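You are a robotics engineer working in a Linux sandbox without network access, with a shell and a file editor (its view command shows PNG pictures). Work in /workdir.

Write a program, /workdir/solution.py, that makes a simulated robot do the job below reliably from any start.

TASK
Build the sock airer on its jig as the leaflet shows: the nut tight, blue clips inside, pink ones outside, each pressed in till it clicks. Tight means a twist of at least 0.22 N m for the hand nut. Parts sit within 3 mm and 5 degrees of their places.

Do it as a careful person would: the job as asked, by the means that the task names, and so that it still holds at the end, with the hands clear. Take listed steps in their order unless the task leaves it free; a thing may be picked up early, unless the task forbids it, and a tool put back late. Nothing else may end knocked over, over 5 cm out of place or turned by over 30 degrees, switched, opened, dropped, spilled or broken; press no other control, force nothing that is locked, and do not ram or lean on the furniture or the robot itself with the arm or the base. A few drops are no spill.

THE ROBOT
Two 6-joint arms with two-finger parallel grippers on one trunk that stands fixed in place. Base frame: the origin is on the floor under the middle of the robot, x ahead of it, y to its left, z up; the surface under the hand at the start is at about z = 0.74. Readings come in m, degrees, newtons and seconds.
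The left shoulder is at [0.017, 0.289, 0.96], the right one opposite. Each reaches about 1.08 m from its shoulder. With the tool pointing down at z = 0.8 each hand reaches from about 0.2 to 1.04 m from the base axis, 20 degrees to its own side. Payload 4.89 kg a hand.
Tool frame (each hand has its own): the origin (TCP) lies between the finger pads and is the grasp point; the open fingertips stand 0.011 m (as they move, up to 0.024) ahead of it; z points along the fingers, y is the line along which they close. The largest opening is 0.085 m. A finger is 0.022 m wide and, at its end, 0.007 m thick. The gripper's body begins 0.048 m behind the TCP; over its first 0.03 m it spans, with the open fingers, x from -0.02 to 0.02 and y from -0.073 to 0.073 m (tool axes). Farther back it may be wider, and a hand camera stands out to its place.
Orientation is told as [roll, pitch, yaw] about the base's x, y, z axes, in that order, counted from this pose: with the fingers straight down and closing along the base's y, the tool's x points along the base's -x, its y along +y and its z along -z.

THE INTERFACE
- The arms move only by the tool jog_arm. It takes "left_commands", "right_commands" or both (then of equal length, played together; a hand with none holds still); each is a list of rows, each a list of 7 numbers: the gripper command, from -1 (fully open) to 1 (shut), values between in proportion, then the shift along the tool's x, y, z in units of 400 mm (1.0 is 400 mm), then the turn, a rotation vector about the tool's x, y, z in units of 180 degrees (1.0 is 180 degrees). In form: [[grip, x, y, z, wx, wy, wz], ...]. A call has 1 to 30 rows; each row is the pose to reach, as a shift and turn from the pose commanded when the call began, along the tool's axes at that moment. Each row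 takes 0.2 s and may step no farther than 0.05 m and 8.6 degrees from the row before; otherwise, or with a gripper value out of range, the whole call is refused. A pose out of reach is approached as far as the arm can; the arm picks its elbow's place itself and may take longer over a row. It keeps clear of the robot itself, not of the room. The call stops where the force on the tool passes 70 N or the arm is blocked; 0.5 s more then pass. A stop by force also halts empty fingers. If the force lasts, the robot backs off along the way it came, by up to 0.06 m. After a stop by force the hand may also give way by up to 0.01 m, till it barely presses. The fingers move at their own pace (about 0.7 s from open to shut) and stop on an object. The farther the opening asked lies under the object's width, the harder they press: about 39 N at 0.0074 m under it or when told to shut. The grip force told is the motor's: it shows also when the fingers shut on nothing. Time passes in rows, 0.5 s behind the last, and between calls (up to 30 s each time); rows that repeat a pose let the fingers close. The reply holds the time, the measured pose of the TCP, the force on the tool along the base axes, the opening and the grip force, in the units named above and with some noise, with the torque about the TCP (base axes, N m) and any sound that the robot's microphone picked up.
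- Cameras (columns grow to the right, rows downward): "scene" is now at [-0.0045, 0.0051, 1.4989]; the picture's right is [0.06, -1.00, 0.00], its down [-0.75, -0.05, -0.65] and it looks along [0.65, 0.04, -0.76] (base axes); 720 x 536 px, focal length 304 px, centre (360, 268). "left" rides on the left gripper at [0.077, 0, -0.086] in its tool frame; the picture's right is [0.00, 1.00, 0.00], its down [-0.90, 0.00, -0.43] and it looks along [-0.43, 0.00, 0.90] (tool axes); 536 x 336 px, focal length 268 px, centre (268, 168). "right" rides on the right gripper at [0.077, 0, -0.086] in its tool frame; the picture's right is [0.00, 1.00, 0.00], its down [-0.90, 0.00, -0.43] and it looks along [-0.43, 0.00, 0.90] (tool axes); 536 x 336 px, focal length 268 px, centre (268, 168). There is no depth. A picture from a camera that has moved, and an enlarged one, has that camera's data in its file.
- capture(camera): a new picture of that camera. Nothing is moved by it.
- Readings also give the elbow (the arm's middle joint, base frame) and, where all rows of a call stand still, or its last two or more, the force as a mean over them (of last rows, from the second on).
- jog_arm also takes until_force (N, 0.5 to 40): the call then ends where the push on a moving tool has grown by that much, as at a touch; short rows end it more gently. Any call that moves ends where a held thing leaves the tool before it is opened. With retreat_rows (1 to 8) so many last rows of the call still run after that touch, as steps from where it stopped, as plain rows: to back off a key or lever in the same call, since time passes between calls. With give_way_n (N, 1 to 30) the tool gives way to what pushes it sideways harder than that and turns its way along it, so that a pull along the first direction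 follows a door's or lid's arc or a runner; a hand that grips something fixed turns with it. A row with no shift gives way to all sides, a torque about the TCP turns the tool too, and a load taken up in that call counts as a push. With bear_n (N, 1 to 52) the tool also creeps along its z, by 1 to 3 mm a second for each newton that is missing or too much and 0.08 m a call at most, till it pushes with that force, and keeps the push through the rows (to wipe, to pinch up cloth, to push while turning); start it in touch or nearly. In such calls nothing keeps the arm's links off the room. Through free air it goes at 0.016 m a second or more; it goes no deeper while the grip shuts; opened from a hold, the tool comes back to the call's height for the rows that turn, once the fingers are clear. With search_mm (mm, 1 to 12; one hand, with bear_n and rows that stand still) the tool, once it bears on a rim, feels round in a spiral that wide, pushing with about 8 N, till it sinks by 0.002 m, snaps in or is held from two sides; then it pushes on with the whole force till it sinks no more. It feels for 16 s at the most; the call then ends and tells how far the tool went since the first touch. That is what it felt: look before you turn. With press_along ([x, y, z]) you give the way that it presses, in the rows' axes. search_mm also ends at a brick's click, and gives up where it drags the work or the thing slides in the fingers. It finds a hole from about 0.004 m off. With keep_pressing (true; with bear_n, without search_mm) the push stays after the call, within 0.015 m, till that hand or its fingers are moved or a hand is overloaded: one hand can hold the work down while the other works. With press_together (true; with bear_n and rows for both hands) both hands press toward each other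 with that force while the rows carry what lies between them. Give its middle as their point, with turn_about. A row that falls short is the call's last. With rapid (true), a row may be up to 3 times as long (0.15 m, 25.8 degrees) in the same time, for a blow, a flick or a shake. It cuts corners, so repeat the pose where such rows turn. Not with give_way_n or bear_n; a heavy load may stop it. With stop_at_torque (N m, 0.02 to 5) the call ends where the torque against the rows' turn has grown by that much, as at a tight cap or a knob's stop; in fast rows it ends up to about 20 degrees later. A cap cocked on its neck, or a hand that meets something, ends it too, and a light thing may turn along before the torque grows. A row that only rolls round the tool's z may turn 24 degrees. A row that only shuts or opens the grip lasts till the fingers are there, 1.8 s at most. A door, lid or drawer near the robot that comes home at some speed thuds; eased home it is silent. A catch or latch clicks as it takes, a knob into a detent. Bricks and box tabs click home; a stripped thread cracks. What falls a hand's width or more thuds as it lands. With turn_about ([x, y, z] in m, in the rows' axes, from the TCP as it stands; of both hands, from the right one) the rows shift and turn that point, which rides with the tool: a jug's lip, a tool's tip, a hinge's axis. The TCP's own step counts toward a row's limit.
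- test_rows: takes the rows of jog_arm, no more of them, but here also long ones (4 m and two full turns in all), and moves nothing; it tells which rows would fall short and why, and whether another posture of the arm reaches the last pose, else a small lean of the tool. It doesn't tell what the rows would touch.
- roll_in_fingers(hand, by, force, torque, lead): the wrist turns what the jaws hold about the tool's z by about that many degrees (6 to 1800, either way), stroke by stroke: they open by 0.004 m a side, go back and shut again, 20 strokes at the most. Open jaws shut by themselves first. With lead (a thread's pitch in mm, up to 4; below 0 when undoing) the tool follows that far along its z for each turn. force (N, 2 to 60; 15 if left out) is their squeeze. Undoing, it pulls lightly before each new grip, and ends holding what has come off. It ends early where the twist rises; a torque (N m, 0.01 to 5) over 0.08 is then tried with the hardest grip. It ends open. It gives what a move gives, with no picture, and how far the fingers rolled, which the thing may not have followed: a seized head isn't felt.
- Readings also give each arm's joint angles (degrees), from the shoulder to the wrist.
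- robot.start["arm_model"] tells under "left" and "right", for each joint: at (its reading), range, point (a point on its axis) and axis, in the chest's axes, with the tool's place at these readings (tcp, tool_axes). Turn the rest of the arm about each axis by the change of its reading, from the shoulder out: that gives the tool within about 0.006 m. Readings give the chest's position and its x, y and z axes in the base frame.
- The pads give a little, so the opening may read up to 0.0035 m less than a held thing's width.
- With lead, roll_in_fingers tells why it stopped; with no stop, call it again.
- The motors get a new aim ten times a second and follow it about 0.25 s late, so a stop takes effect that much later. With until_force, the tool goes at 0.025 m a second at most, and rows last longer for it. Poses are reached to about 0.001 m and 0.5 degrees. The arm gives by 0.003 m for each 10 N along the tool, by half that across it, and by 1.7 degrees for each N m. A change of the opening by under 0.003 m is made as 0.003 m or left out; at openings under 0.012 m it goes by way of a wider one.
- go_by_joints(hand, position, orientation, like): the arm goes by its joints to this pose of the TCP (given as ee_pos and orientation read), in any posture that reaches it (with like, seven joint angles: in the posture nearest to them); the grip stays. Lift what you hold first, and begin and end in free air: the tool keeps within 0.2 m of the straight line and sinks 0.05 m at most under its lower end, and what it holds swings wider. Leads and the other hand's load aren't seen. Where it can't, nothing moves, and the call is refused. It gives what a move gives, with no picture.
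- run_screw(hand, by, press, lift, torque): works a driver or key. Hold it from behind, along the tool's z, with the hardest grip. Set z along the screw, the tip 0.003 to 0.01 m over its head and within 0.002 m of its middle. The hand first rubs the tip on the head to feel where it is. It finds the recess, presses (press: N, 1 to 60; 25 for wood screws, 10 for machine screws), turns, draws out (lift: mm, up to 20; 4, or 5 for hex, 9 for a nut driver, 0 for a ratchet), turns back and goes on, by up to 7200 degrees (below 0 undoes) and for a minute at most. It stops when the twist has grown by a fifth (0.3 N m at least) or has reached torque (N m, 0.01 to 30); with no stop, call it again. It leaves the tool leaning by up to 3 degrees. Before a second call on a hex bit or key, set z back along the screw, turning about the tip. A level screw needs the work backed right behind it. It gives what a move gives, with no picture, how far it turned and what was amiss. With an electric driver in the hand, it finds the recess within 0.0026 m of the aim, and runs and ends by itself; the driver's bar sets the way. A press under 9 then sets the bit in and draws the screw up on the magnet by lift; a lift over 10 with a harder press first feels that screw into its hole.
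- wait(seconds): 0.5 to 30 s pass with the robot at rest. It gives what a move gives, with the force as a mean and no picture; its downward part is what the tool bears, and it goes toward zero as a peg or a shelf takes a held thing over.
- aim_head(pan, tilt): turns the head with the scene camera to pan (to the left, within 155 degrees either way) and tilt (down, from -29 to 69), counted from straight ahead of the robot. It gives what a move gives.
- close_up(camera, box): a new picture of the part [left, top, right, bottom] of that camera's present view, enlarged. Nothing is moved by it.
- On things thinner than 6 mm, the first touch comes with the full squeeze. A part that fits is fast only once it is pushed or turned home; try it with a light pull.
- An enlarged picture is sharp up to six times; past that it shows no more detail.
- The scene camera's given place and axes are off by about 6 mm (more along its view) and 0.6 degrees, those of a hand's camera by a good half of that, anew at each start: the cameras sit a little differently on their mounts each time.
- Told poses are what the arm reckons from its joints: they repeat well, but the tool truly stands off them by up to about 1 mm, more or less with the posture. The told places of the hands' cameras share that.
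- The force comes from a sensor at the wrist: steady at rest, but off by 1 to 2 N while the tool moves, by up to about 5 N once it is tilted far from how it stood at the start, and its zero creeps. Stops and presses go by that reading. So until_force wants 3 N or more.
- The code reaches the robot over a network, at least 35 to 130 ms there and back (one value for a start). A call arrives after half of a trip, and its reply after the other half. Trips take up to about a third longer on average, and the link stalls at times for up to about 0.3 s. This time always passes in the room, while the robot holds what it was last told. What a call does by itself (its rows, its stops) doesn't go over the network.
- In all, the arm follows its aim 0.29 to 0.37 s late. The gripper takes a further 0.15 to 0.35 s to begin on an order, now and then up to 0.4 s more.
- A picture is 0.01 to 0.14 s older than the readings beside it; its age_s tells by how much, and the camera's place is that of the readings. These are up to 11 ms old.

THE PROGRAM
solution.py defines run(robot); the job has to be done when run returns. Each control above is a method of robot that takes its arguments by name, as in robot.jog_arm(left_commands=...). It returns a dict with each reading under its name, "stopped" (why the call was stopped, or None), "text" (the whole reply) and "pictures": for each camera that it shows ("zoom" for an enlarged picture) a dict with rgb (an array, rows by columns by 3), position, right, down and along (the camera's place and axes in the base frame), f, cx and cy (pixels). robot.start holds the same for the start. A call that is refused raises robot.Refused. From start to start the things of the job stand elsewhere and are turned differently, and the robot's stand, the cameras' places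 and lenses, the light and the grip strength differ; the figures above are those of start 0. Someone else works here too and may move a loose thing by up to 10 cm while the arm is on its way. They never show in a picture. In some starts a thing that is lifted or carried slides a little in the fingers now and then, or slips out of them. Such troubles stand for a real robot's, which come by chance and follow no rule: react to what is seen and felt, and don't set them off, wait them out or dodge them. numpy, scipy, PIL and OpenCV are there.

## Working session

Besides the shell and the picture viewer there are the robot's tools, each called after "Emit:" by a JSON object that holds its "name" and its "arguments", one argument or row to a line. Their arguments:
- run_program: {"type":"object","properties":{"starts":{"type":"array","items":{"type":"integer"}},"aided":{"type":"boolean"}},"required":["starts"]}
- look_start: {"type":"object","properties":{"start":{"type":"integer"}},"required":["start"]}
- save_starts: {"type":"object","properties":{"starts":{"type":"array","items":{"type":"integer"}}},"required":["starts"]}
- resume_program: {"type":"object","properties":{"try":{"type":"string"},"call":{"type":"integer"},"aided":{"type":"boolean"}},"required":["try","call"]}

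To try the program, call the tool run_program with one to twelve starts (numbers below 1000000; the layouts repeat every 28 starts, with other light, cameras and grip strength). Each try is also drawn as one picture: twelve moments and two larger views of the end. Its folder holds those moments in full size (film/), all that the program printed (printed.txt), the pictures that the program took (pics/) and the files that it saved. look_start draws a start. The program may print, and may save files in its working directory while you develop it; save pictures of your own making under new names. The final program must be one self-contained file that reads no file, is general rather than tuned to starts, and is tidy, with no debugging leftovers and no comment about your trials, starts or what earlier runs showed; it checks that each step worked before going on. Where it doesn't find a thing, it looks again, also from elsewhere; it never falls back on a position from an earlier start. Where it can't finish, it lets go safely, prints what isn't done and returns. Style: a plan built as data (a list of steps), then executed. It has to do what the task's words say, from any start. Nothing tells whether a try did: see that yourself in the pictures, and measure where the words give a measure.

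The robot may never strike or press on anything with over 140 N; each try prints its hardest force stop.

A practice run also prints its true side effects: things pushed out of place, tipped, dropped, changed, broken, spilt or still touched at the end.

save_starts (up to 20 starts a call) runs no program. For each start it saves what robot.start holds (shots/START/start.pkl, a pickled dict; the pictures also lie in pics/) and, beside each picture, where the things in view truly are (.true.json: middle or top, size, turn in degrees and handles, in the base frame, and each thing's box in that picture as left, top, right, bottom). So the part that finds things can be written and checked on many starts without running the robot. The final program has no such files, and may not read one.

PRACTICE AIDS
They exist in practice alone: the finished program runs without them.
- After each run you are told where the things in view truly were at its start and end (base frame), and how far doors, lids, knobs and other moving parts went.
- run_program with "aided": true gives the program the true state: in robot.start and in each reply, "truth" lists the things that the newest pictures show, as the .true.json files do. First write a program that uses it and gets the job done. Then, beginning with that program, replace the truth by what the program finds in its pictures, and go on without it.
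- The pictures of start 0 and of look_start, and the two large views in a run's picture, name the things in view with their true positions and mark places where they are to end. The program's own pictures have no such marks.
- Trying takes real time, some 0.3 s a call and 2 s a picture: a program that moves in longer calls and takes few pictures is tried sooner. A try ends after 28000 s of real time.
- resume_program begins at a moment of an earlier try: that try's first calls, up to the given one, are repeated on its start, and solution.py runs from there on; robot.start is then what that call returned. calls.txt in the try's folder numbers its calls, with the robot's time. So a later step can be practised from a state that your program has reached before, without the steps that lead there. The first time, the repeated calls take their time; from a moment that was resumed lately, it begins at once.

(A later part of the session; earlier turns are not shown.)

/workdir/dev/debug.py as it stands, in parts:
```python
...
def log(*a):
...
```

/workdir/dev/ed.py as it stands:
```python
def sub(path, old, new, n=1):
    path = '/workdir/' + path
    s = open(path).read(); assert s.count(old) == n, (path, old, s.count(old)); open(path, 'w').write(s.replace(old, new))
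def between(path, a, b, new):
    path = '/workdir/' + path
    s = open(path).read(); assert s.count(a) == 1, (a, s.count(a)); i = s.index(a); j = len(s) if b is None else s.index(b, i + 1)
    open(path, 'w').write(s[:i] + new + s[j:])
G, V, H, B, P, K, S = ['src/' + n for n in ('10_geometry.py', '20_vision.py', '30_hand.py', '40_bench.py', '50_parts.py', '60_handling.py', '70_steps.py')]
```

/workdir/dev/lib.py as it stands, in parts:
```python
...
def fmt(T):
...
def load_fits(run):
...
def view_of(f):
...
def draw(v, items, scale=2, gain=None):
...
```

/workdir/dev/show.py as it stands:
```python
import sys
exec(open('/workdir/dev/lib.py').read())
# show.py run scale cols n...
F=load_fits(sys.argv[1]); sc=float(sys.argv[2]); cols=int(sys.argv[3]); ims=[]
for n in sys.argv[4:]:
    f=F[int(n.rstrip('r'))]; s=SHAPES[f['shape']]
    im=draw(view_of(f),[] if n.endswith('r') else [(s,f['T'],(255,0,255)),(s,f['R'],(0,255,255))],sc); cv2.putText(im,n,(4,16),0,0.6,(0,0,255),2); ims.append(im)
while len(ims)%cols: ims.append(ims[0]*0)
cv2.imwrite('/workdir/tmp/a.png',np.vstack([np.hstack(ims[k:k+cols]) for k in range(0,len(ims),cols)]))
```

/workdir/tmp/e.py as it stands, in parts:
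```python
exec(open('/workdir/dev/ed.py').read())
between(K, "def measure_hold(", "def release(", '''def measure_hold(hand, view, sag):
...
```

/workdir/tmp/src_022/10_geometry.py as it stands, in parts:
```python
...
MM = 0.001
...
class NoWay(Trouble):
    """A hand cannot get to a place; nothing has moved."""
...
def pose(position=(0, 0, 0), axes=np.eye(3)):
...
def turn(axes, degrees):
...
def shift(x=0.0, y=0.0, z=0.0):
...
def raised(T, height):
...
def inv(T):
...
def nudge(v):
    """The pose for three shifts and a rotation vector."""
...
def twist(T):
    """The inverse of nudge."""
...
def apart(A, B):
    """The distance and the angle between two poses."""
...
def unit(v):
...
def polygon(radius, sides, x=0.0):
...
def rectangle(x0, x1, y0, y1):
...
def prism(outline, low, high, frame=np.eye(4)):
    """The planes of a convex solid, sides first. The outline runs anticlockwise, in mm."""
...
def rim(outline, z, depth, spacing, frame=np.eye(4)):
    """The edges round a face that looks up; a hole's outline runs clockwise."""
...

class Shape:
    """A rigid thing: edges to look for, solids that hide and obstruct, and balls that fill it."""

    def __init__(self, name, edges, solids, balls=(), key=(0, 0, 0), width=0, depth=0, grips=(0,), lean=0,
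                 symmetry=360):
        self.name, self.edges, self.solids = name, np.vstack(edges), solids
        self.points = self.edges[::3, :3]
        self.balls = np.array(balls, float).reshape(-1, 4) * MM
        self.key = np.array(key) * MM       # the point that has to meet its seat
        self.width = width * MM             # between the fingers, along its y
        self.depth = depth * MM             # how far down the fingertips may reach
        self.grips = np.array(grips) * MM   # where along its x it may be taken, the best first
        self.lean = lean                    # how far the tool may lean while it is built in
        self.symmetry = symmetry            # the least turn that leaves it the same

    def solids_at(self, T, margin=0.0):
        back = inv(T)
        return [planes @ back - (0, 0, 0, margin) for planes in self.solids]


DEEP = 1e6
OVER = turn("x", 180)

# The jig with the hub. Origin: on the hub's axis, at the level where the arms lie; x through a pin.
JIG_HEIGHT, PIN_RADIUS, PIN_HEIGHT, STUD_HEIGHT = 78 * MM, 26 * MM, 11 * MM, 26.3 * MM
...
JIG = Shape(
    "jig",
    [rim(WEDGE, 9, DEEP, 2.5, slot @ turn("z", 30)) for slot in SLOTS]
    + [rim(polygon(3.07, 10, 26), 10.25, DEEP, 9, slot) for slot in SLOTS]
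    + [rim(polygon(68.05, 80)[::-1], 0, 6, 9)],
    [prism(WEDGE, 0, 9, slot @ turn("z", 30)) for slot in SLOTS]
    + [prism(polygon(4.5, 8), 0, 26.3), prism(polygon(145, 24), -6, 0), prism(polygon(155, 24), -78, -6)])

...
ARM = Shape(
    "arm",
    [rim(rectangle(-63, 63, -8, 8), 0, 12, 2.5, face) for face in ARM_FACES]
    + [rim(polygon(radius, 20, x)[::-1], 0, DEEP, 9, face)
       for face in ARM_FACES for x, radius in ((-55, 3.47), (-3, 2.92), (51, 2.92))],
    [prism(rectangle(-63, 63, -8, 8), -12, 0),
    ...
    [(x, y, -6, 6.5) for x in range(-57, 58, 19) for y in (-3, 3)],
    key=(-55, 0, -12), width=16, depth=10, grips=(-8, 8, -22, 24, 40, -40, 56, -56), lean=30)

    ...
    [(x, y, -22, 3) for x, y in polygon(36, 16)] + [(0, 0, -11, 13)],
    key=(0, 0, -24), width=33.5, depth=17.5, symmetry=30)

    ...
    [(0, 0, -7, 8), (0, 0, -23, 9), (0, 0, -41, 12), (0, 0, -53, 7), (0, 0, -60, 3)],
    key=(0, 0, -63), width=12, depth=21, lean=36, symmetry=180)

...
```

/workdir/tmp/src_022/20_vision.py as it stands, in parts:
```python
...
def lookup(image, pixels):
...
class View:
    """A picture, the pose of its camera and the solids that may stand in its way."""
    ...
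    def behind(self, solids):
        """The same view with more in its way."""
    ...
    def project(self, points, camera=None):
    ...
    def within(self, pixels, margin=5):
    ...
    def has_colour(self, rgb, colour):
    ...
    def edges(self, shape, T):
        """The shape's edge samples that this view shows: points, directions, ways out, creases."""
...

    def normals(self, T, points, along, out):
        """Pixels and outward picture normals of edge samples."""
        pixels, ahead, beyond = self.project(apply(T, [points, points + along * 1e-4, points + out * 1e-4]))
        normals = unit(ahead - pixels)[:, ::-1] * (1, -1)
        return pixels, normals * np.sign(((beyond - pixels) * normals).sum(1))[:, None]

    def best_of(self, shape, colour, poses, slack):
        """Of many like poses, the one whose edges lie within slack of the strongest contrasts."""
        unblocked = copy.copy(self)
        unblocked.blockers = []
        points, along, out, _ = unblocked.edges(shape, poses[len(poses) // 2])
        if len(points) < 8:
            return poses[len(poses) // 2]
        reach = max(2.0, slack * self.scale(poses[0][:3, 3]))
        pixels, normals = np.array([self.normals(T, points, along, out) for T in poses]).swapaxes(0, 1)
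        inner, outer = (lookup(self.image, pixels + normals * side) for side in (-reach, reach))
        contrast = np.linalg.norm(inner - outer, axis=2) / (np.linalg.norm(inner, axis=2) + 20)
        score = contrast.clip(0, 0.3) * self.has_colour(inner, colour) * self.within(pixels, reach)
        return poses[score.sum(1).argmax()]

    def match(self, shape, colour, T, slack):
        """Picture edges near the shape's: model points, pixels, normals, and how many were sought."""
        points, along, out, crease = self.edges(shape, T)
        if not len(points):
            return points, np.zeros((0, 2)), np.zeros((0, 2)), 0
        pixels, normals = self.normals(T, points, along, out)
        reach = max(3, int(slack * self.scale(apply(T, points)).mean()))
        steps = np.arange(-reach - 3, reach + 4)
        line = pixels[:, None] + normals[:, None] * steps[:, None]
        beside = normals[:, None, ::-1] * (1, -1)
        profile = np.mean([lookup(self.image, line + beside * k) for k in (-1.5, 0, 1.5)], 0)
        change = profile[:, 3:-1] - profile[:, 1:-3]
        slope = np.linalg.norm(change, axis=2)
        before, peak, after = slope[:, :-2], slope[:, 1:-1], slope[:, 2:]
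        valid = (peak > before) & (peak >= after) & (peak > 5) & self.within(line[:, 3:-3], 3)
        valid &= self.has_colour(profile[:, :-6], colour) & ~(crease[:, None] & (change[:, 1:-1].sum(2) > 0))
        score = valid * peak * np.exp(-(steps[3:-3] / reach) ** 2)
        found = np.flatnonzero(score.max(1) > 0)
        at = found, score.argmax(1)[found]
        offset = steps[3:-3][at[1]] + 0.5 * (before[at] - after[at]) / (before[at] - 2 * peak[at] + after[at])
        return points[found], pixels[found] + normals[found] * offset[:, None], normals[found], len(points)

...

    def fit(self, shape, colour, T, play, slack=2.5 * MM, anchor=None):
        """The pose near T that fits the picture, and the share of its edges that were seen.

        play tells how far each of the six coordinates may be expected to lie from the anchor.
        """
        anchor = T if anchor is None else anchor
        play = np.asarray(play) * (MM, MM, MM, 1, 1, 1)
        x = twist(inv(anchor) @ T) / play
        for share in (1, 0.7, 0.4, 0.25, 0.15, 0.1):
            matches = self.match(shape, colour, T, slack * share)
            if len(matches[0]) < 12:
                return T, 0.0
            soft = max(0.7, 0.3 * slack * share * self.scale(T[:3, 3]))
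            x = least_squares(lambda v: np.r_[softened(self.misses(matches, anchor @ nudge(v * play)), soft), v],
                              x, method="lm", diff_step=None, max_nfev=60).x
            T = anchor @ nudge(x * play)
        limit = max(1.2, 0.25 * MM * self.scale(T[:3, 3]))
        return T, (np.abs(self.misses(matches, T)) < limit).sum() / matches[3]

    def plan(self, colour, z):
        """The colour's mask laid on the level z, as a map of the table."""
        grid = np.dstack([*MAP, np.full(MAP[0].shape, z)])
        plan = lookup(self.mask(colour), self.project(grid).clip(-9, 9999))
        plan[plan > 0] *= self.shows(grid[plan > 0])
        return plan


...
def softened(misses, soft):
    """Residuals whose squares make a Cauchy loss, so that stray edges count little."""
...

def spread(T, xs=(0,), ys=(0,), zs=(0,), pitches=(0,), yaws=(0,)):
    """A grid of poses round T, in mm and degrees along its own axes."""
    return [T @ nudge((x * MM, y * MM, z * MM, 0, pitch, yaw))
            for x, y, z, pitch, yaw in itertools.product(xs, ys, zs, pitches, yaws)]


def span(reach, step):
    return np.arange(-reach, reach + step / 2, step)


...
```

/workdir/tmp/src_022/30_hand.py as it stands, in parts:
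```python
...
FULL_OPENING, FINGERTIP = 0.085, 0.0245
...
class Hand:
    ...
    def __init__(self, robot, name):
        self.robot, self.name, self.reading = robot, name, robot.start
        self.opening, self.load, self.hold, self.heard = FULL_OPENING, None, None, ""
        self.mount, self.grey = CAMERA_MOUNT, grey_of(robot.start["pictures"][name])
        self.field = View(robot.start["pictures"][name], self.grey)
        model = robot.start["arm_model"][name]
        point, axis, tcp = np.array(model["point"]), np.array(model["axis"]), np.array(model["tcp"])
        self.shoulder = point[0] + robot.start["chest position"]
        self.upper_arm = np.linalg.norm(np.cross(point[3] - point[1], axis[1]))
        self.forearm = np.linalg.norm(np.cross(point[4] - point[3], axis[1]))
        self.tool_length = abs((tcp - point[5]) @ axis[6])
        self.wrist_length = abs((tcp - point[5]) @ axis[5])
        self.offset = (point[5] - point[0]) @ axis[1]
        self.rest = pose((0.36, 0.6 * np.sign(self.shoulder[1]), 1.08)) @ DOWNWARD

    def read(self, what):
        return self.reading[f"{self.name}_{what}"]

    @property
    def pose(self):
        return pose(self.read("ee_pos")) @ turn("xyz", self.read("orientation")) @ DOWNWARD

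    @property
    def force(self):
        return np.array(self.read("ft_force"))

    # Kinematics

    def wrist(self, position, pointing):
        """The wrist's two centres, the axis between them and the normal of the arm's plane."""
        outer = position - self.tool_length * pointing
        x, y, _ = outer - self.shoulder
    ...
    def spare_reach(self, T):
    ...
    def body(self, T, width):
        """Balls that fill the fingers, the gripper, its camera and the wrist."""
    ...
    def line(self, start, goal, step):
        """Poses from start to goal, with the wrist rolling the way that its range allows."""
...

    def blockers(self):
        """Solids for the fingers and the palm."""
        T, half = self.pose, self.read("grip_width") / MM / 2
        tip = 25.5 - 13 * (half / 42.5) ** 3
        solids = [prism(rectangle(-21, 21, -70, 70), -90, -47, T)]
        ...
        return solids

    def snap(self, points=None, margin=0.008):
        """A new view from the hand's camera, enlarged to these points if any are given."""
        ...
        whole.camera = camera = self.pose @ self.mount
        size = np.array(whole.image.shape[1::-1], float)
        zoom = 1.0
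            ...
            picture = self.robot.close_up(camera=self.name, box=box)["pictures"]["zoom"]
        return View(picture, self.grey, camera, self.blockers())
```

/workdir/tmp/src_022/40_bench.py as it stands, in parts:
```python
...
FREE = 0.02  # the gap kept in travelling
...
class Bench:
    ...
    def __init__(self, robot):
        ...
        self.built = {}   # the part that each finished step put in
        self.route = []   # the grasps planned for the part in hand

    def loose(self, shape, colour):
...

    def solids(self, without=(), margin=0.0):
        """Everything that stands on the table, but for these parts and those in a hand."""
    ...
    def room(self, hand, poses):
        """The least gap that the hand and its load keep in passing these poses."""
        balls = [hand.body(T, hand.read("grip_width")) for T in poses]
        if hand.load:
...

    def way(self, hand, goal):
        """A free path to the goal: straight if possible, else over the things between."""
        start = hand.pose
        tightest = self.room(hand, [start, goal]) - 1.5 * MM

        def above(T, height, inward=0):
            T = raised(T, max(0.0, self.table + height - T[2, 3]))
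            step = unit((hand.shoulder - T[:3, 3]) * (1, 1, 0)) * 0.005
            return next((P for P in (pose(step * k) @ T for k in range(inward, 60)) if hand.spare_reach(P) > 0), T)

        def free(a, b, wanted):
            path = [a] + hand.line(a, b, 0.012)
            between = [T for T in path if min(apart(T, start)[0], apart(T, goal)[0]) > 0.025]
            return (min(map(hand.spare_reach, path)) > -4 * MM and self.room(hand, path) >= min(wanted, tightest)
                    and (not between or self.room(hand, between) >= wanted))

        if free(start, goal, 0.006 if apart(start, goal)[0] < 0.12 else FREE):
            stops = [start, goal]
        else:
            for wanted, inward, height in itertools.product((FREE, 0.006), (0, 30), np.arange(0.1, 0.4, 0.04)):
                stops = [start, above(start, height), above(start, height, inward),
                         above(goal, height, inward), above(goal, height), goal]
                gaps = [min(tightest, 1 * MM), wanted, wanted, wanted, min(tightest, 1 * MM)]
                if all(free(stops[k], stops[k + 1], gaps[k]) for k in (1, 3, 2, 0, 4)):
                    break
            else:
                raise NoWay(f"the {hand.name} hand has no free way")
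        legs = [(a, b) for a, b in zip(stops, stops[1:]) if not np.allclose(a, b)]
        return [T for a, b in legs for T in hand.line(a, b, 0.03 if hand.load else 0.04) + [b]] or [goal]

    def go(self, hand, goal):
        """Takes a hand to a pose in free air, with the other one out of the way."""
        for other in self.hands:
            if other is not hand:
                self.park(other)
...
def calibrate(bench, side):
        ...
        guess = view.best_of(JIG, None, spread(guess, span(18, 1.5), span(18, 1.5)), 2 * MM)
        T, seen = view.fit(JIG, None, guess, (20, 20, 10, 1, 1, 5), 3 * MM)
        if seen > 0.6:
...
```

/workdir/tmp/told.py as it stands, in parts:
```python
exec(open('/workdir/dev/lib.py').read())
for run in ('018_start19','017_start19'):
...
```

View /workdir/tmp/a.png

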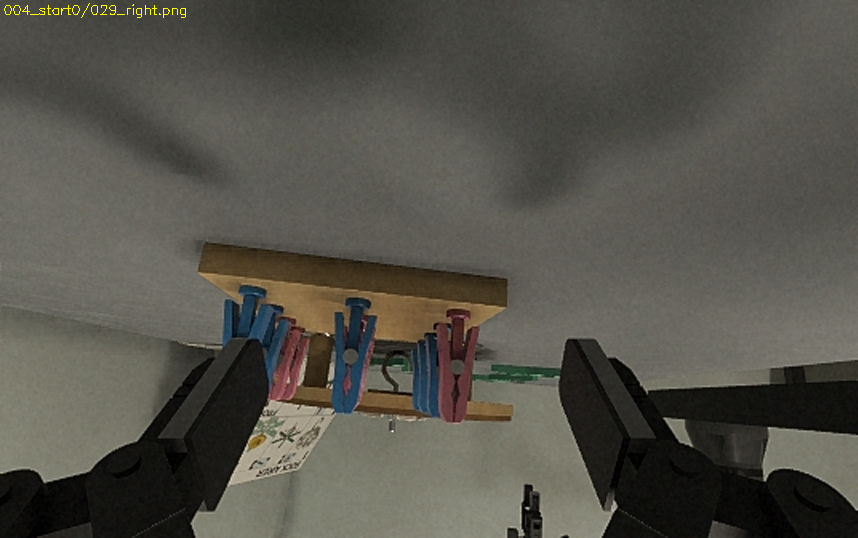

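```bash
cd /workdir
python - <<'EOF'
exec(open('/workdir/dev/ed.py').read())
between(G, 'class Shape:', '    def solids_at', '''class Shape:
    """A rigid thing: edges to look for, solids that hide and obstruct, and balls that fill it."""

    def __init__(self, name, edges, solids, balls=(), key=(0, 0, 0), handle=(0, 0, 0), grips=(0,), lean=0,
                 symmetry=360):
        self.name, self.edges, self.solids = name, np.vstack(edges), solids
        self.points = self.edges[::3, :3]
        self.balls = np.array(balls, float).reshape(-1, 4) * MM
        self.key = np.array(key) * MM        # the point that has to meet its seat
        self.handle = np.array(handle) * MM  # the size of the block, just under its origin, by which it is held
        self.width = self.handle[1]          # between the fingers while it is built in
        self.grips = np.array(grips) * MM    # where along the handle it may be taken, the best first
        self.lean = lean                     # how far the tool may lean while it is built in
        self.symmetry = symmetry             # the least turn that leaves it the same

''')
sub(G, 'OVER = turn("x", 180)\n', 'OVER = turn("x", 180)\nSIDES_UP = [np.eye(4), turn("y", 90), turn("y", -90), turn("x", 90), turn("x", -90), OVER]\n')
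sub(G, '''    + [prism(polygon(4.5, 8), 0, 26.3), prism(polygon(145, 24), -6, 0), prism(polygon(155, 24), -78, -6)])''',
'''    + [prism(polygon(4.5, 8), 0, 26.3), prism(polygon(145, 24), -6, 0)]
    + [prism(polygon(155, 24), -27, -6), prism(polygon(135, 24), -78, -27)])''')
sub(G, 'width=16, depth=10,', 'handle=(126, 16, 12),')
sub(G, 'width=33.5, depth=17.5,', 'handle=(33.5, 33.5, 19.5),')
sub(G, 'width=12, depth=21,', 'handle=(13.4, 12, 23),')

between(V, '    def normals(self', '    def match(self', '''    def normals(self, T, points, along, out):
        """Pixels and outward picture normals of edge samples, for one pose or for a stack of them."""
        pixels, ahead, beyond = (self.project(p @ T[..., :3, :3].swapaxes(-1, -2) + T[..., None, :3, 3])
                                 for p in (points, points + along * 1e-4, points + out * 1e-4))
        normals = unit(ahead - pixels)[..., ::-1] * (1, -1)
        return pixels, normals * np.sign(((beyond - pixels) * normals).sum(-1, keepdims=True))

    def best_of(self, shape, colour, poses, slack):
        """Of many like poses, the one whose edges lie within slack of the strongest contrasts."""
        unblocked, poses, scores = copy.copy(self), np.asarray(poses), []
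        unblocked.blockers = []
        points, along, out, _ = unblocked.edges(shape, poses[len(poses) // 2])
        if len(points) < 8:
            return poses[len(poses) // 2]
        reach = max(2.0, slack * self.scale(poses[0][:3, 3]))
        for first in range(0, len(poses), 500):
            pixels, normals = self.normals(poses[first:first + 500], points, along, out)
            inner, outer = (lookup(self.image, pixels + normals * side) for side in (-reach, reach))
            contrast = np.linalg.norm(inner - outer, axis=2) / (np.linalg.norm(inner, axis=2) + 20)
            scores += list((contrast.clip(0, 0.3) * self.has_colour(inner, colour) * self.within(pixels, reach)).sum(1))
        return poses[np.argmax(scores)]

''')
between(V, '    def fit(self', '    def plan(self', '')
between(V, 'def spread(', 'def span(', '''def fit(views, shape, colour, T, play, slack=2.5 * MM, anchor=None):
    """The pose near T that fits the views, and the share of its edges that were seen.

    play tells how far each of the six coordinates may be expected to lie from the anchor, in mm and degrees.
    """
    anchor = T if anchor is None else anchor
    play = np.asarray(play) * (MM, MM, MM, 1, 1, 1)
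    x = twist(inv(anchor) @ T) / play
    scale = np.mean([view.scale(T[:3, 3]) for view in views])

    def misses(v):
        moved = anchor @ nudge(v * play)
        return np.concatenate([view.misses(found, moved) for view, found in zip(views, matches)])

    for share in (1, 0.7, 0.4, 0.25, 0.15, 0.1):
        matches = [view.match(shape, colour, T, slack * share) for view in views]
        if len(misses(x)) < 12:
            return T, 0.0
        soft = max(0.7, 0.3 * slack * share * scale)
        x = least_squares(lambda v: np.r_[softened(misses(v), soft), v], x, method="lm", max_nfev=60).x
        T = anchor @ nudge(x * play)
    return T, (np.abs(misses(x)) < max(1.2, 0.25 * MM * scale)).sum() / sum(found[3] for found in matches)


def play_on(normal, slide, swing, stiff=0.01):
    """The play of a thing that can slide and swing on a plane; normal is in the thing's axes."""
    across = np.arange(3) == np.abs(normal).argmax()
    return np.r_[np.where(across, stiff, slide), np.where(across, swing, stiff)]


def spread(T, xs=(0,), ys=(0,), zs=(0,), pitches=(0,), yaws=(0,)):
    """A grid of poses round T, in mm and degrees along its own axes."""
    grid = np.array(list(itertools.product(xs, ys, zs, (0,), pitches, yaws)), float)
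    poses = np.tile(np.eye(4), (len(grid), 1, 1))
    poses[:, :3, 3], poses[:, :3, :3] = grid[:, :3] * MM, Rotation.from_rotvec(grid[:, 3:], degrees=True).as_matrix()
    return T @ poses


''')
EOF
grep -nE "fit (6[89]|7[0-9]|8[0-3]) |PICK|MEASURE_HOLD|TRUTH" runs/022_start7/log.txt | sed -n 1,42p | cut -c1-170; python dev/show.py 022_start7 0.8 3 71 72 74 75 77 78
```

```text
105:PICK -> [-8.1 0.0 19.2 | 0.00 18.00 0.00] key [47.93  0.   13.66]
109:MEASURE_HOLD -> [-8.0 0.1 19.4 | -0.00 17.97 -0.09] key [48.01  0.03 13.81]
114:MEASURE_HOLD -> [-8.2 0.2 19.6 | 0.01 17.88 -0.08] key [47.87  0.08 14.12]
133:PICK -> [-8.1 0.0 19.8 | 0.00 18.00 0.00] key [47.96  0.   14.25]
137:MEASURE_HOLD -> [-7.9 0.2 19.9 | -0.03 17.71 -0.11] key [48.15  0.08 14.62]
142:MEASURE_HOLD -> [-7.9 0.2 19.9 | -0.02 17.67 -0.09] key [48.1   0.09 14.63]
154:  fit 68 arm green [876.5 137.0 751.5 | 0.00 -0.00 39.78] seen 1.00 of 128 f 377
155:  fit 69 arm green [876.5 137.0 751.5 | 0.00 -0.00 39.78] seen 1.00 of 128 f 377
156:  fit 70 arm green [871.9 133.1 751.5 | -0.00 0.00 -140.22] seen 0.82 of 124 f 377
161:PICK -> [8.4 0.0 14.5 | 0.00 0.00 0.00] key [63.45  0.   26.51]
163:  fit 71 arm green [824.9 36.3 858.8 | -0.00 -5.51 90.15] seen 0.40 of 166 f 295
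164:  fit 72 arm green [824.9 32.7 858.3 | -0.04 -8.43 90.50] seen 0.50 of 166 f 295
165:MEASURE_HOLD -> [10.0 0.2 20.3 | 0.04 -8.33 -0.40] key [62.68 -0.21 40.09]
166:  fit 73 jig None [824.5 -51.3 817.5 | -0.00 0.00 -29.68] seen 0.89 of 72 f 295
168:  fit 74 arm green [823.9 24.1 843.5 | -0.27 -2.48 90.27] seen 0.51 of 164 f 268
169:  fit 75 arm green [823.9 27.3 843.7 | -0.27 -0.64 90.21] seen 0.51 of 164 f 268
170:MEASURE_HOLD -> [10.9 0.0 19.4 | 0.02 -11.29 -0.32] key [62.53 -0.27 41.9 ]
171:  fit 76 jig None [824.6 -51.7 817.5 | -0.00 0.00 -29.05] seen 0.86 of 86 f 268
177:  fit 77 arm green [823.6 27.6 856.4 | -0.06 -2.68 91.08] seen 0.57 of 164 f 268
178:  fit 78 arm green [823.5 33.6 857.1 | -0.06 -1.10 91.07] seen 0.62 of 160 f 268
179:MEASURE_HOLD -> [6.6 0.0 18.9 | 0.05 -12.70 -0.46] key [57.6  -0.4  42.65]
180:  fit 79 jig None [824.9 -50.9 817.5 | -0.00 0.00 -29.35] seen 0.91 of 80 f 268
182:  fit 80 arm green [823.5 29.6 844.5 | 0.34 -1.28 91.09] seen 0.61 of 152 f 268
183:  fit 81 arm green [823.5 29.5 844.3 | 0.34 -1.34 91.07] seen 0.59 of 155 f 268
184:MEASURE_HOLD -> [7.4 0.0 17.5 | 0.06 -14.28 -0.48] key [57.77 -0.4  42.68]
185:  fit 82 jig None [825.1 -50.6 817.5 | -0.00 0.00 -29.70] seen 0.89 of 91 f 268
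191:  fit 83 arm green [825.2 30.8 856.8 | -0.12 -0.49 90.54] seen 0.61 of 158 f 268
193:MEASURE_HOLD -> [7.5 0.0 18.7 | 0.03 -14.99 -0.41] key [57.51 -0.34 44.53]
198:MEASURE_HOLD -> [7.1 0.0 18.2 | -0.00 -14.58 -0.28] key [57.27 -0.21 43.67]
207:MEASURE_HOLD -> [6.7 0.0 18.5 | 0.03 -15.28 -0.42] key [56.63 -0.33 44.53]
212:MEASURE_HOLD -> [7.7 0.1 17.0 | -0.04 -13.96 -0.12] key [58.2  -0.01 41.93]
221:MEASURE_HOLD -> [7.4 0.1 17.9 | -0.00 -14.82 -0.28] key [57.51 -0.18 43.55]
226:MEASURE_HOLD -> [7.6 0.1 16.9 | -0.01 -14.71 -0.26] key [57.8  -0.14 42.45]
235:MEASURE_HOLD -> [7.0 0.1 17.3 | -0.01 -14.70 -0.24] key [57.17 -0.09 42.88]
240:MEASURE_HOLD -> [7.7 0.1 16.7 | -0.02 -14.58 -0.19] key [57.88 -0.07 42.2 ]
249:MEASURE_HOLD -> [6.4 0.1 18.2 | 0.02 -14.84 -0.33] key [56.46 -0.19 43.86]
254:MEASURE_HOLD -> [7.0 0.1 17.4 | -0.00 -14.75 -0.24] key [57.1  -0.1  43.04]
263:MEASURE_HOLD -> [6.8 0.1 17.6 | -0.00 -14.94 -0.25] key [56.87 -0.1  43.41]
268:MEASURE_HOLD -> [7.3 0.1 17.0 | -0.04 -14.65 -0.09] key [57.45  0.03 42.51]
277:MEASURE_HOLD -> [7.7 0.1 15.7 | -0.02 -13.34 -0.20] key [58.49 -0.08 40.05]
282:MEASURE_HOLD -> [8.4 0.2 15.2 | -0.01 -13.04 -0.23] key [59.29 -0.05 39.34]
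289:   TRUTH airer arm [0.825, 0.042, 0.841] 90.0 tilt 3 [0.831, 0.851]
```

View /workdir/tmp/a.png

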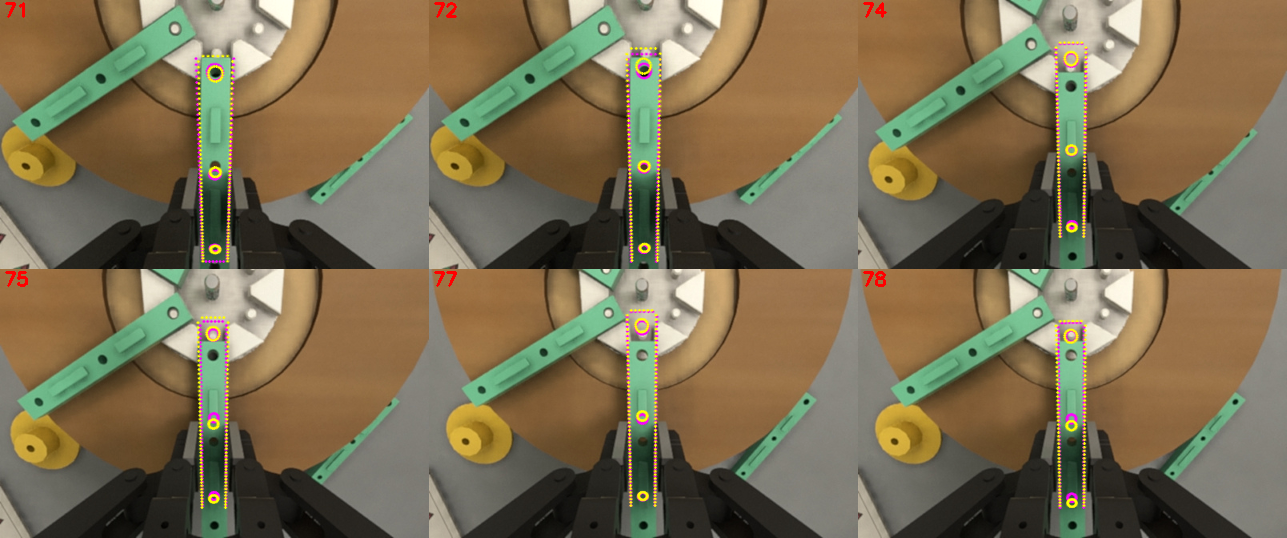

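```bash
cd /workdir && cat > tmp/t.py <<'EOF'
exec(open('/workdir/dev/lib.py').read())
import time
ims=[]
for run,ns in (('022_start7',(71,74,77,83)),('022_start12',(46,))):
    F=load_fits(run)
    h0=inv(F[ns[0]]['camera'])@F[ns[0]]['T']
    for n in ns:
        f=F[n]; v=view_of(f); E=f['camera']@h0
        t=time.time()
        out=[]
        for pitch in (-30,-15,0,15,30):
            g=v.best_of(ARM,'green',spread(E@turn('y',pitch),span(24,1),zs=np.arange(-12,3,1),pitches=span(7,1.4)),0.7*MM)
            T,s=fit([v],ARM,'green',g,(3,.5,3,.3,3,.5),1.8*MM)
            out.append((s,T,g))
        s,T,g=max(out,key=lambda o:o[0])
        print(n,['%.2f'%o[0] for o in out],fmt(inv(E)@g),fmt(inv(E)@T),fmt(T),'%.1fs'%(time.time()-t))
        ims.append(draw(v,[(ARM,T,(0,255,255))],0.8))
ims.append(ims[0]*0)
cv2.imwrite('tmp/a.png',np.vstack([np.hstack(ims[:3]),np.hstack(ims[3:6])]))
EOF
python tmp/t.py
```

```text
71 ['0.91', '0.91', '0.63', '0.52', '0.46'] [-4.0 0.0 -1.1 | -0.00 -30.00 0.00] [-3.5 -0.1 -2.2 | 0.30 -29.53 -0.61] [825.2 30.8 861.9 | 0.30 -29.63 89.49] 2.2s
74 ['0.87', '0.86', '0.83', '0.70', '0.43'] [11.3 0.0 -1.6 | -0.00 -23.00 0.00] [11.0 0.1 -0.4 | -0.18 -19.86 0.52] [823.7 38.2 845.8 | -0.41 -11.06 90.50] 2.1s
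77 ['0.95', '0.95', '0.95', '0.59', '0.42'] [13.0 0.0 -5.0 | -0.00 -7.00 -0.00] [12.0 0.1 -2.0 | -0.10 -14.40 0.47] [823.3 44.0 857.3 | -0.10 -2.80 91.08] 2.1s
83 ['0.95', '0.95', '0.95', '0.68', '0.45'] [12.0 -0.0 -5.0 | -0.00 -7.00 0.00] [12.0 0.1 -2.0 | -0.08 -14.12 0.38] [825.0 42.0 856.1 | -0.18 0.38 90.52] 2.1s
46 ['0.14', '0.16', '0.17', '0.29', '0.95'] [2.5 0.0 -3.7 | 0.00 34.20 0.00] [2.9 -0.1 -4.0 | 0.10 33.90 0.13] [848.0 -41.8 861.5 | -0.38 33.00 -29.78] 2.2s
```

View /workdir/tmp/a.png

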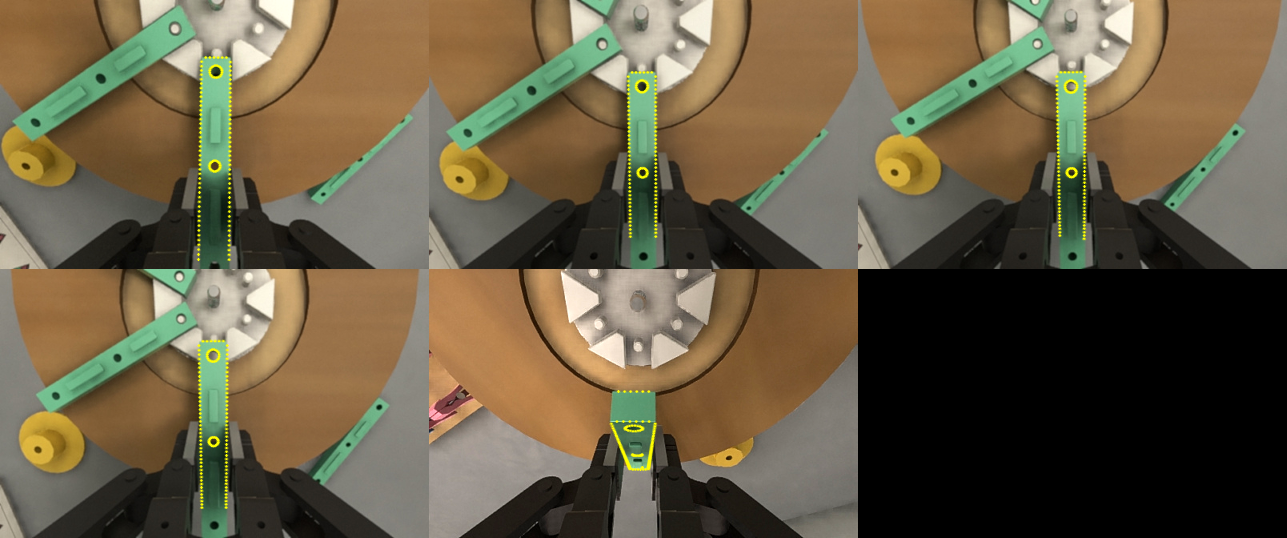

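```bash
cd /workdir && sed -n 150,176p runs/022_start7/log.txt | grep -v "fit " | cut -c1-230; python -c "
import numpy as np
c=np.array([876.5,137.0]); a=np.radians(39.78); u=np.array([np.cos(a),np.sin(a)]); n=np.array([-u[1],u[0]])
print([np.linalg.norm(c-63*u+s*8*n-(824.6,-51)) for s in (-1,1)])"
python - <<'EOF'
# hold changes between pick and first in-hand look, all runs
import glob,re,numpy as np
for d in sorted(glob.glob('/workdir/runs/02[0-2]*')):
    L=open(d+'/log.txt').read().split('\n'); p=None; out=[]
    for l in L:
        if l.startswith('CHECKPOINT'): step=l.split(' ',2)[2]
        if l.startswith('PICK -> ['): p=np.array(re.findall(r'-?\d+\.\d*',l)[:6],float)
        if l.startswith('MEASURE_HOLD') and p is not None:
            m=np.array(re.findall(r'-?\d+\.\d*',l)[:6],float)-p; p=None
            if abs(m[0])>1.5 or abs(m[2])>1.5 or abs(m[4])>1.5: out.append('%s x%.1f z%.1f p%.1f'%(step.replace('fit ','').replace('clip ',''),m[0],m[2],m[4]))
    print(d[-11:],'; '.join(out))
EOF
```

```text
CHOOSE_ROUTE -> cost 8 left green arm at [877.0 136.7 751.5 | 0.00 0.00 40.03] tool [883.1 141.8 766.0 | 0.00 0.00 40.03] hold [8.0 0.0 14.5 | 0.00 0.00 0.00] rolls 50 108 spare 0.049 0.055
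    t182.7 l 11  [0.8832, 0.1422, 0.7899] [-0.1, 0.1, 39.9] F [0.1, 0.2, 0.6] w 0.0284 0.0 
    settle x0 [0.8832, 0.1422, 0.7899] [-0.1, 0.1, 39.9] key err [ 0.55  0.07 -0.1 ] ang 0.18
    t185.3 l 8 {'until_force': 5} [0.8834, 0.1419, 0.766] [-0.2, 0.1, 39.9] F [-0.5, -0.2, 0.9] w 0.0284 0.1 
    t187.0 l 2  [0.8833, 0.1419, 0.766] [-0.2, 0.1, 39.9] F [-0.2, -0.1, 1.3] w 0.0159 43.5 
    t188.3 l 3 {'until_force': 15} [0.8831, 0.142, 0.7793] [-0.2, 0.1, 39.9] F [-0.6, -0.7, 0.2] w 0.0159 43.6 
PICK -> [8.4 0.0 14.5 | 0.00 0.00 0.00] key [63.45  0.   26.51]
    t192.0 l 15  [0.8251, 0.0427, 0.8786] [0.0, -0.1, 90.1] F [-2.5, 12.3, 11.3] w 0.0159 44.4 
MEASURE_HOLD -> [10.0 0.2 20.3 | 0.04 -8.33 -0.40] key [62.68 -0.21 40.09]
    settle x4 [0.8238, 0.0379, 0.861] [-0.3, 8.8, 89.9] key err [-0.28 -4.85 -0.52] ang 0.55
MEASURE_HOLD -> [10.9 0.0 19.4 | 0.02 -11.29 -0.32] key [62.53 -0.27 41.9 ]
    settle x4 [0.823, 0.0443, 0.8597] [0.0, 11.8, 90.1] key err [-0.81  0.2  -0.02] ang 0.74
LINE_UP -> in seat frame [0.3 0.3 13.5 | 0.04 0.51 -0.54] key err [ 0.21  0.81 13.98]
    t203.4 l 28 {'until_force': 4} [0.823, 0.0449, 0.8533] [-0.1, 12.1, 90.1] F [0.4, 0.2, -0.1] w 0.0159 44.0 stopped in row 12 (left hand): touch
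    t204.5 l 2  [0.8221, 0.045, 0.8645] [-0.1, 11.6, 89.6] F [-0.4, 0.2, -0.8] w 0.0159 44.0 
    t205.6 l 2  [0.8234, 0.0438, 0.8742] [-0.1, 11.6, 90.6] F [-1.1, -0.5, -0.6] w 0.0159 43.5 
[np.float64(141.80312573870907), np.float64(153.84672682581188)]
/020_start0 
/020_start1 
/020_start2 
/020_start3 
/020_start4 
/020_start5 
/020_start6 
/020_start7 
/021_start1 
/021_start2 
/021_start4 
/021_start7 
022_start11 
022_start12 
/022_start2 pink 1 x-3.2 z5.0 p-0.3; pink 6 x-0.5 z-0.4 p2.0
/022_start4 
/022_start5 
/022_start7 arm 3 x1.6 z5.8 p-8.3
/022_start8 arm 1 x2.5 z0.3 p-9.2; blue 3 x-0.8 z3.3 p0.3; pink 3 x-0.7 z5.9 p0.2
/022_start9 
```

```bash
cd /workdir && grep -c "def play_on" src/20_vision.py
python - <<'EOF'
exec(open('/workdir/dev/ed.py').read())
sub(H, '''    @property
    def force(self):
        return np.array(self.read("ft_force"))
''', '''    @property
    def width(self):
        return self.read("grip_width")

    @property
    def load_pose(self):
        return self.pose @ self.hold
''')
sub(H, '''        self.opening, self.load, self.hold, self.heard = FULL_OPENING, None, None, ""
''', '''        self.opening, self.heard = FULL_OPENING, ""
        self.load = self.hold = None  # the part in the fingers, and its pose in the tool's axes
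''')
between(H, '    def blockers(self):', '        tip = 25.5', '''    def blockers(self, T):
        """Solids for the fingers and the palm."""
        half = self.width / MM / 2
''')
between(H, '    def snap(self', '        size = np.array', '''    def outlook(self, T):
        """A view that tells what the camera would have in sight from this pose of the tool."""
        view = self.field.behind(self.blockers(T))
        view.camera = T @ self.mount
        return view

    def snap(self, points=None, margin=0.008):
        """A new view from the hand's camera, enlarged to these points if any are given."""
        whole = self.outlook(self.pose)
''')
sub(H, 'return View(picture, self.grey, camera, self.blockers())', 'return View(picture, self.grey, whole.camera, whole.blockers)')

sub(B, '''        self.route = []   # the grasps planned for the part in hand
''', '''        self.lost = []    # places at which parts went missing, the latest first
        self.grasp = None  # how the last part was taken
''')
sub(B, '''    def solids(self, without''', '''    def forget(self, part):
        """Notes that a part is no longer known to be where it was."""
        self.parts.remove(part)
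        self.lost.insert(0, part.pose[:2, 3])

    def solids(self, without''')
sub(B, 'hand.body(T, hand.read("grip_width"))', 'hand.body(T, hand.width)')
between(B, '    def way(self', '    def go(self', '''    def way(self, hand, goal):
        """A free path to the goal: straight if possible, else out from under any rim and over the things between."""
        start = hand.pose
        tightest = self.room(hand, [start, goal]) - 1.5 * MM
        narrow = np.clip(tightest, -3 * MM, 1 * MM)

        def above(T, height, inward=0):
            T = raised(T, max(0.0, self.table + height - T[2, 3]))
            step = unit((hand.shoulder - T[:3, 3]) * (1, 1, 0)) * 0.005
            return next((P for P in (pose(step * k) @ T for k in range(inward, 60)) if hand.spare_reach(P) > 0), T)

        def free(a, b, wanted):
            path = [a] + hand.line(a, b, 0.012)
            between = [T for T in path if min(apart(T, start)[0], apart(T, goal)[0]) > 0.025]
            return (min(map(hand.spare_reach, path)) > -4 * MM and self.room(hand, path) >= min(wanted, tightest)
                    and (not between or self.room(hand, between) >= wanted))

        if free(start, goal, 0.006 if apart(start, goal)[0] < 0.12 else FREE):
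            stops = [start, goal]
        else:
            asides = [start] + [shift(*step) @ start for radius in (0.02, 0.05, 0.09) for step in polygon(radius, 12)]
            out = next((T for wanted, T in itertools.product((0.008, narrow), asides)
                        if free(start, T, min(wanted, tightest)) and free(T, above(T, 0.14), wanted)), start)
            for wanted, inward, height in itertools.product((FREE, 0.006), (0, 30), np.arange(0.1, 0.4, 0.04)):
                stops = [start, out, above(out, height), above(out, height, inward),
                         above(goal, height, inward), above(goal, height), goal]
                if all(free(stops[k], stops[k + 1], narrow if k in (1, 5) else wanted) for k in (2, 4, 3, 1, 5)):
                    break
            else:
                raise NoWay(f"the {hand.name} hand has no free way")
        legs = [(a, b) for a, b in zip(stops, stops[1:]) if not np.allclose(a, b)]
        return [T for a, b in legs for T in hand.line(a, b, 0.03 if hand.load else 0.04) + [b]] or [goal]

''')
sub(B, 'view.fit(JIG, None, guess,', 'fit([view], JIG, None, guess,')
EOF
python - <<'EOF'
import scipy, numpy, cv2; print(scipy.__version__, numpy.__version__, cv2.__version__)
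EOF
```

```text
1
1.16.1 2.3.5 4.12.0
```

```bash
cd /workdir && cat > tmp/t.py <<'EOF'
exec(open('/workdir/dev/lib.py').read())
RIB=Shape('rib',[rim(rectangle(a,b,-3,3),2.5,DEEP,2.5) for a,b in ((-35,-15),(9,39))],ARM.solids)
NULL=Shape('rib',[rim(rectangle(a,b,-3,3),2.5,DEEP,1) for a,b in ((-47,-39),)],ARM.solids)
def share(v,s,T):
    m=v.match(s,'green',T,0.3*MM)
    return ((np.abs(v.misses(m,T))<1.5).sum()/m[3]) if m[3]>8 else np.nan
for run in ('022_start2','022_start4','022_start8','022_start11','022_start12','022_start5'):
    F=load_fits(run); seenp=set(); R={'far':[],'near':[]}
    for n,f in F.items():
        if f['shape']=='arm' and f['seen']>0.93:
            k=(id(f['picture']),tuple(f['R'][:2,3].round(2)))
            if k in seenp: continue
            seenp.add(k); v=view_of(f)
            R['far' if v.scale(f['R'][:3,3])<1500 else 'near'].append((share(v,RIB,f['R']),share(v,NULL,f['R'])))
    for k,r in R.items():
        r=np.array(r)
        if len(r): print(run,k,len(r),'rib',np.nanpercentile(r[:,0],(0,25,50,100)).round(2),'null',np.nanpercentile(r[:,1],(0,50,75,100)).round(2))
EOF
python tmp/t.py
```

```text
022_start2 far 25 rib [0.31 0.71 0.92 1.  ] null [0.   0.06 0.21 0.56]
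022_start2 near 29 rib [0.5  0.71 0.77 0.94] null [0.   0.   0.07 0.32]
022_start4 far 13 rib [0.33 0.48 0.58 0.96] null [0.   0.02 0.14 0.29]
022_start4 near 6 rib [0.5  0.66 0.8  0.92] null [0.   0.   0.03 0.11]
022_start8 far 40 rib [0.21 0.6  0.89 1.  ] null [0.   0.   0.11 0.43]
022_start8 near 26 rib [0.29 0.57 0.75 0.98] null [0.   0.   0.04 0.14]
022_start11 far 17 rib [0.31 0.46 0.54 1.  ] null [0.   0.18 0.29 0.43]
022_start11 near 13 rib [0.54 0.77 0.92 0.96] null [0.   0.   0.04 0.14]
022_start12 far 8 rib [0.46 0.53 0.59 0.92] null [0.   0.   0.   0.04]
022_start12 near 1 rib [0.93 0.93 0.93 0.93] null [0. 0. 0. 0.]
022_start5 far 12 rib [0.35 0.51 0.61 1.  ] null [0.   0.   0.21 0.39]
022_start5 near 9 rib [0.52 0.67 0.81 0.96] null [0.   0.   0.   0.04]
```

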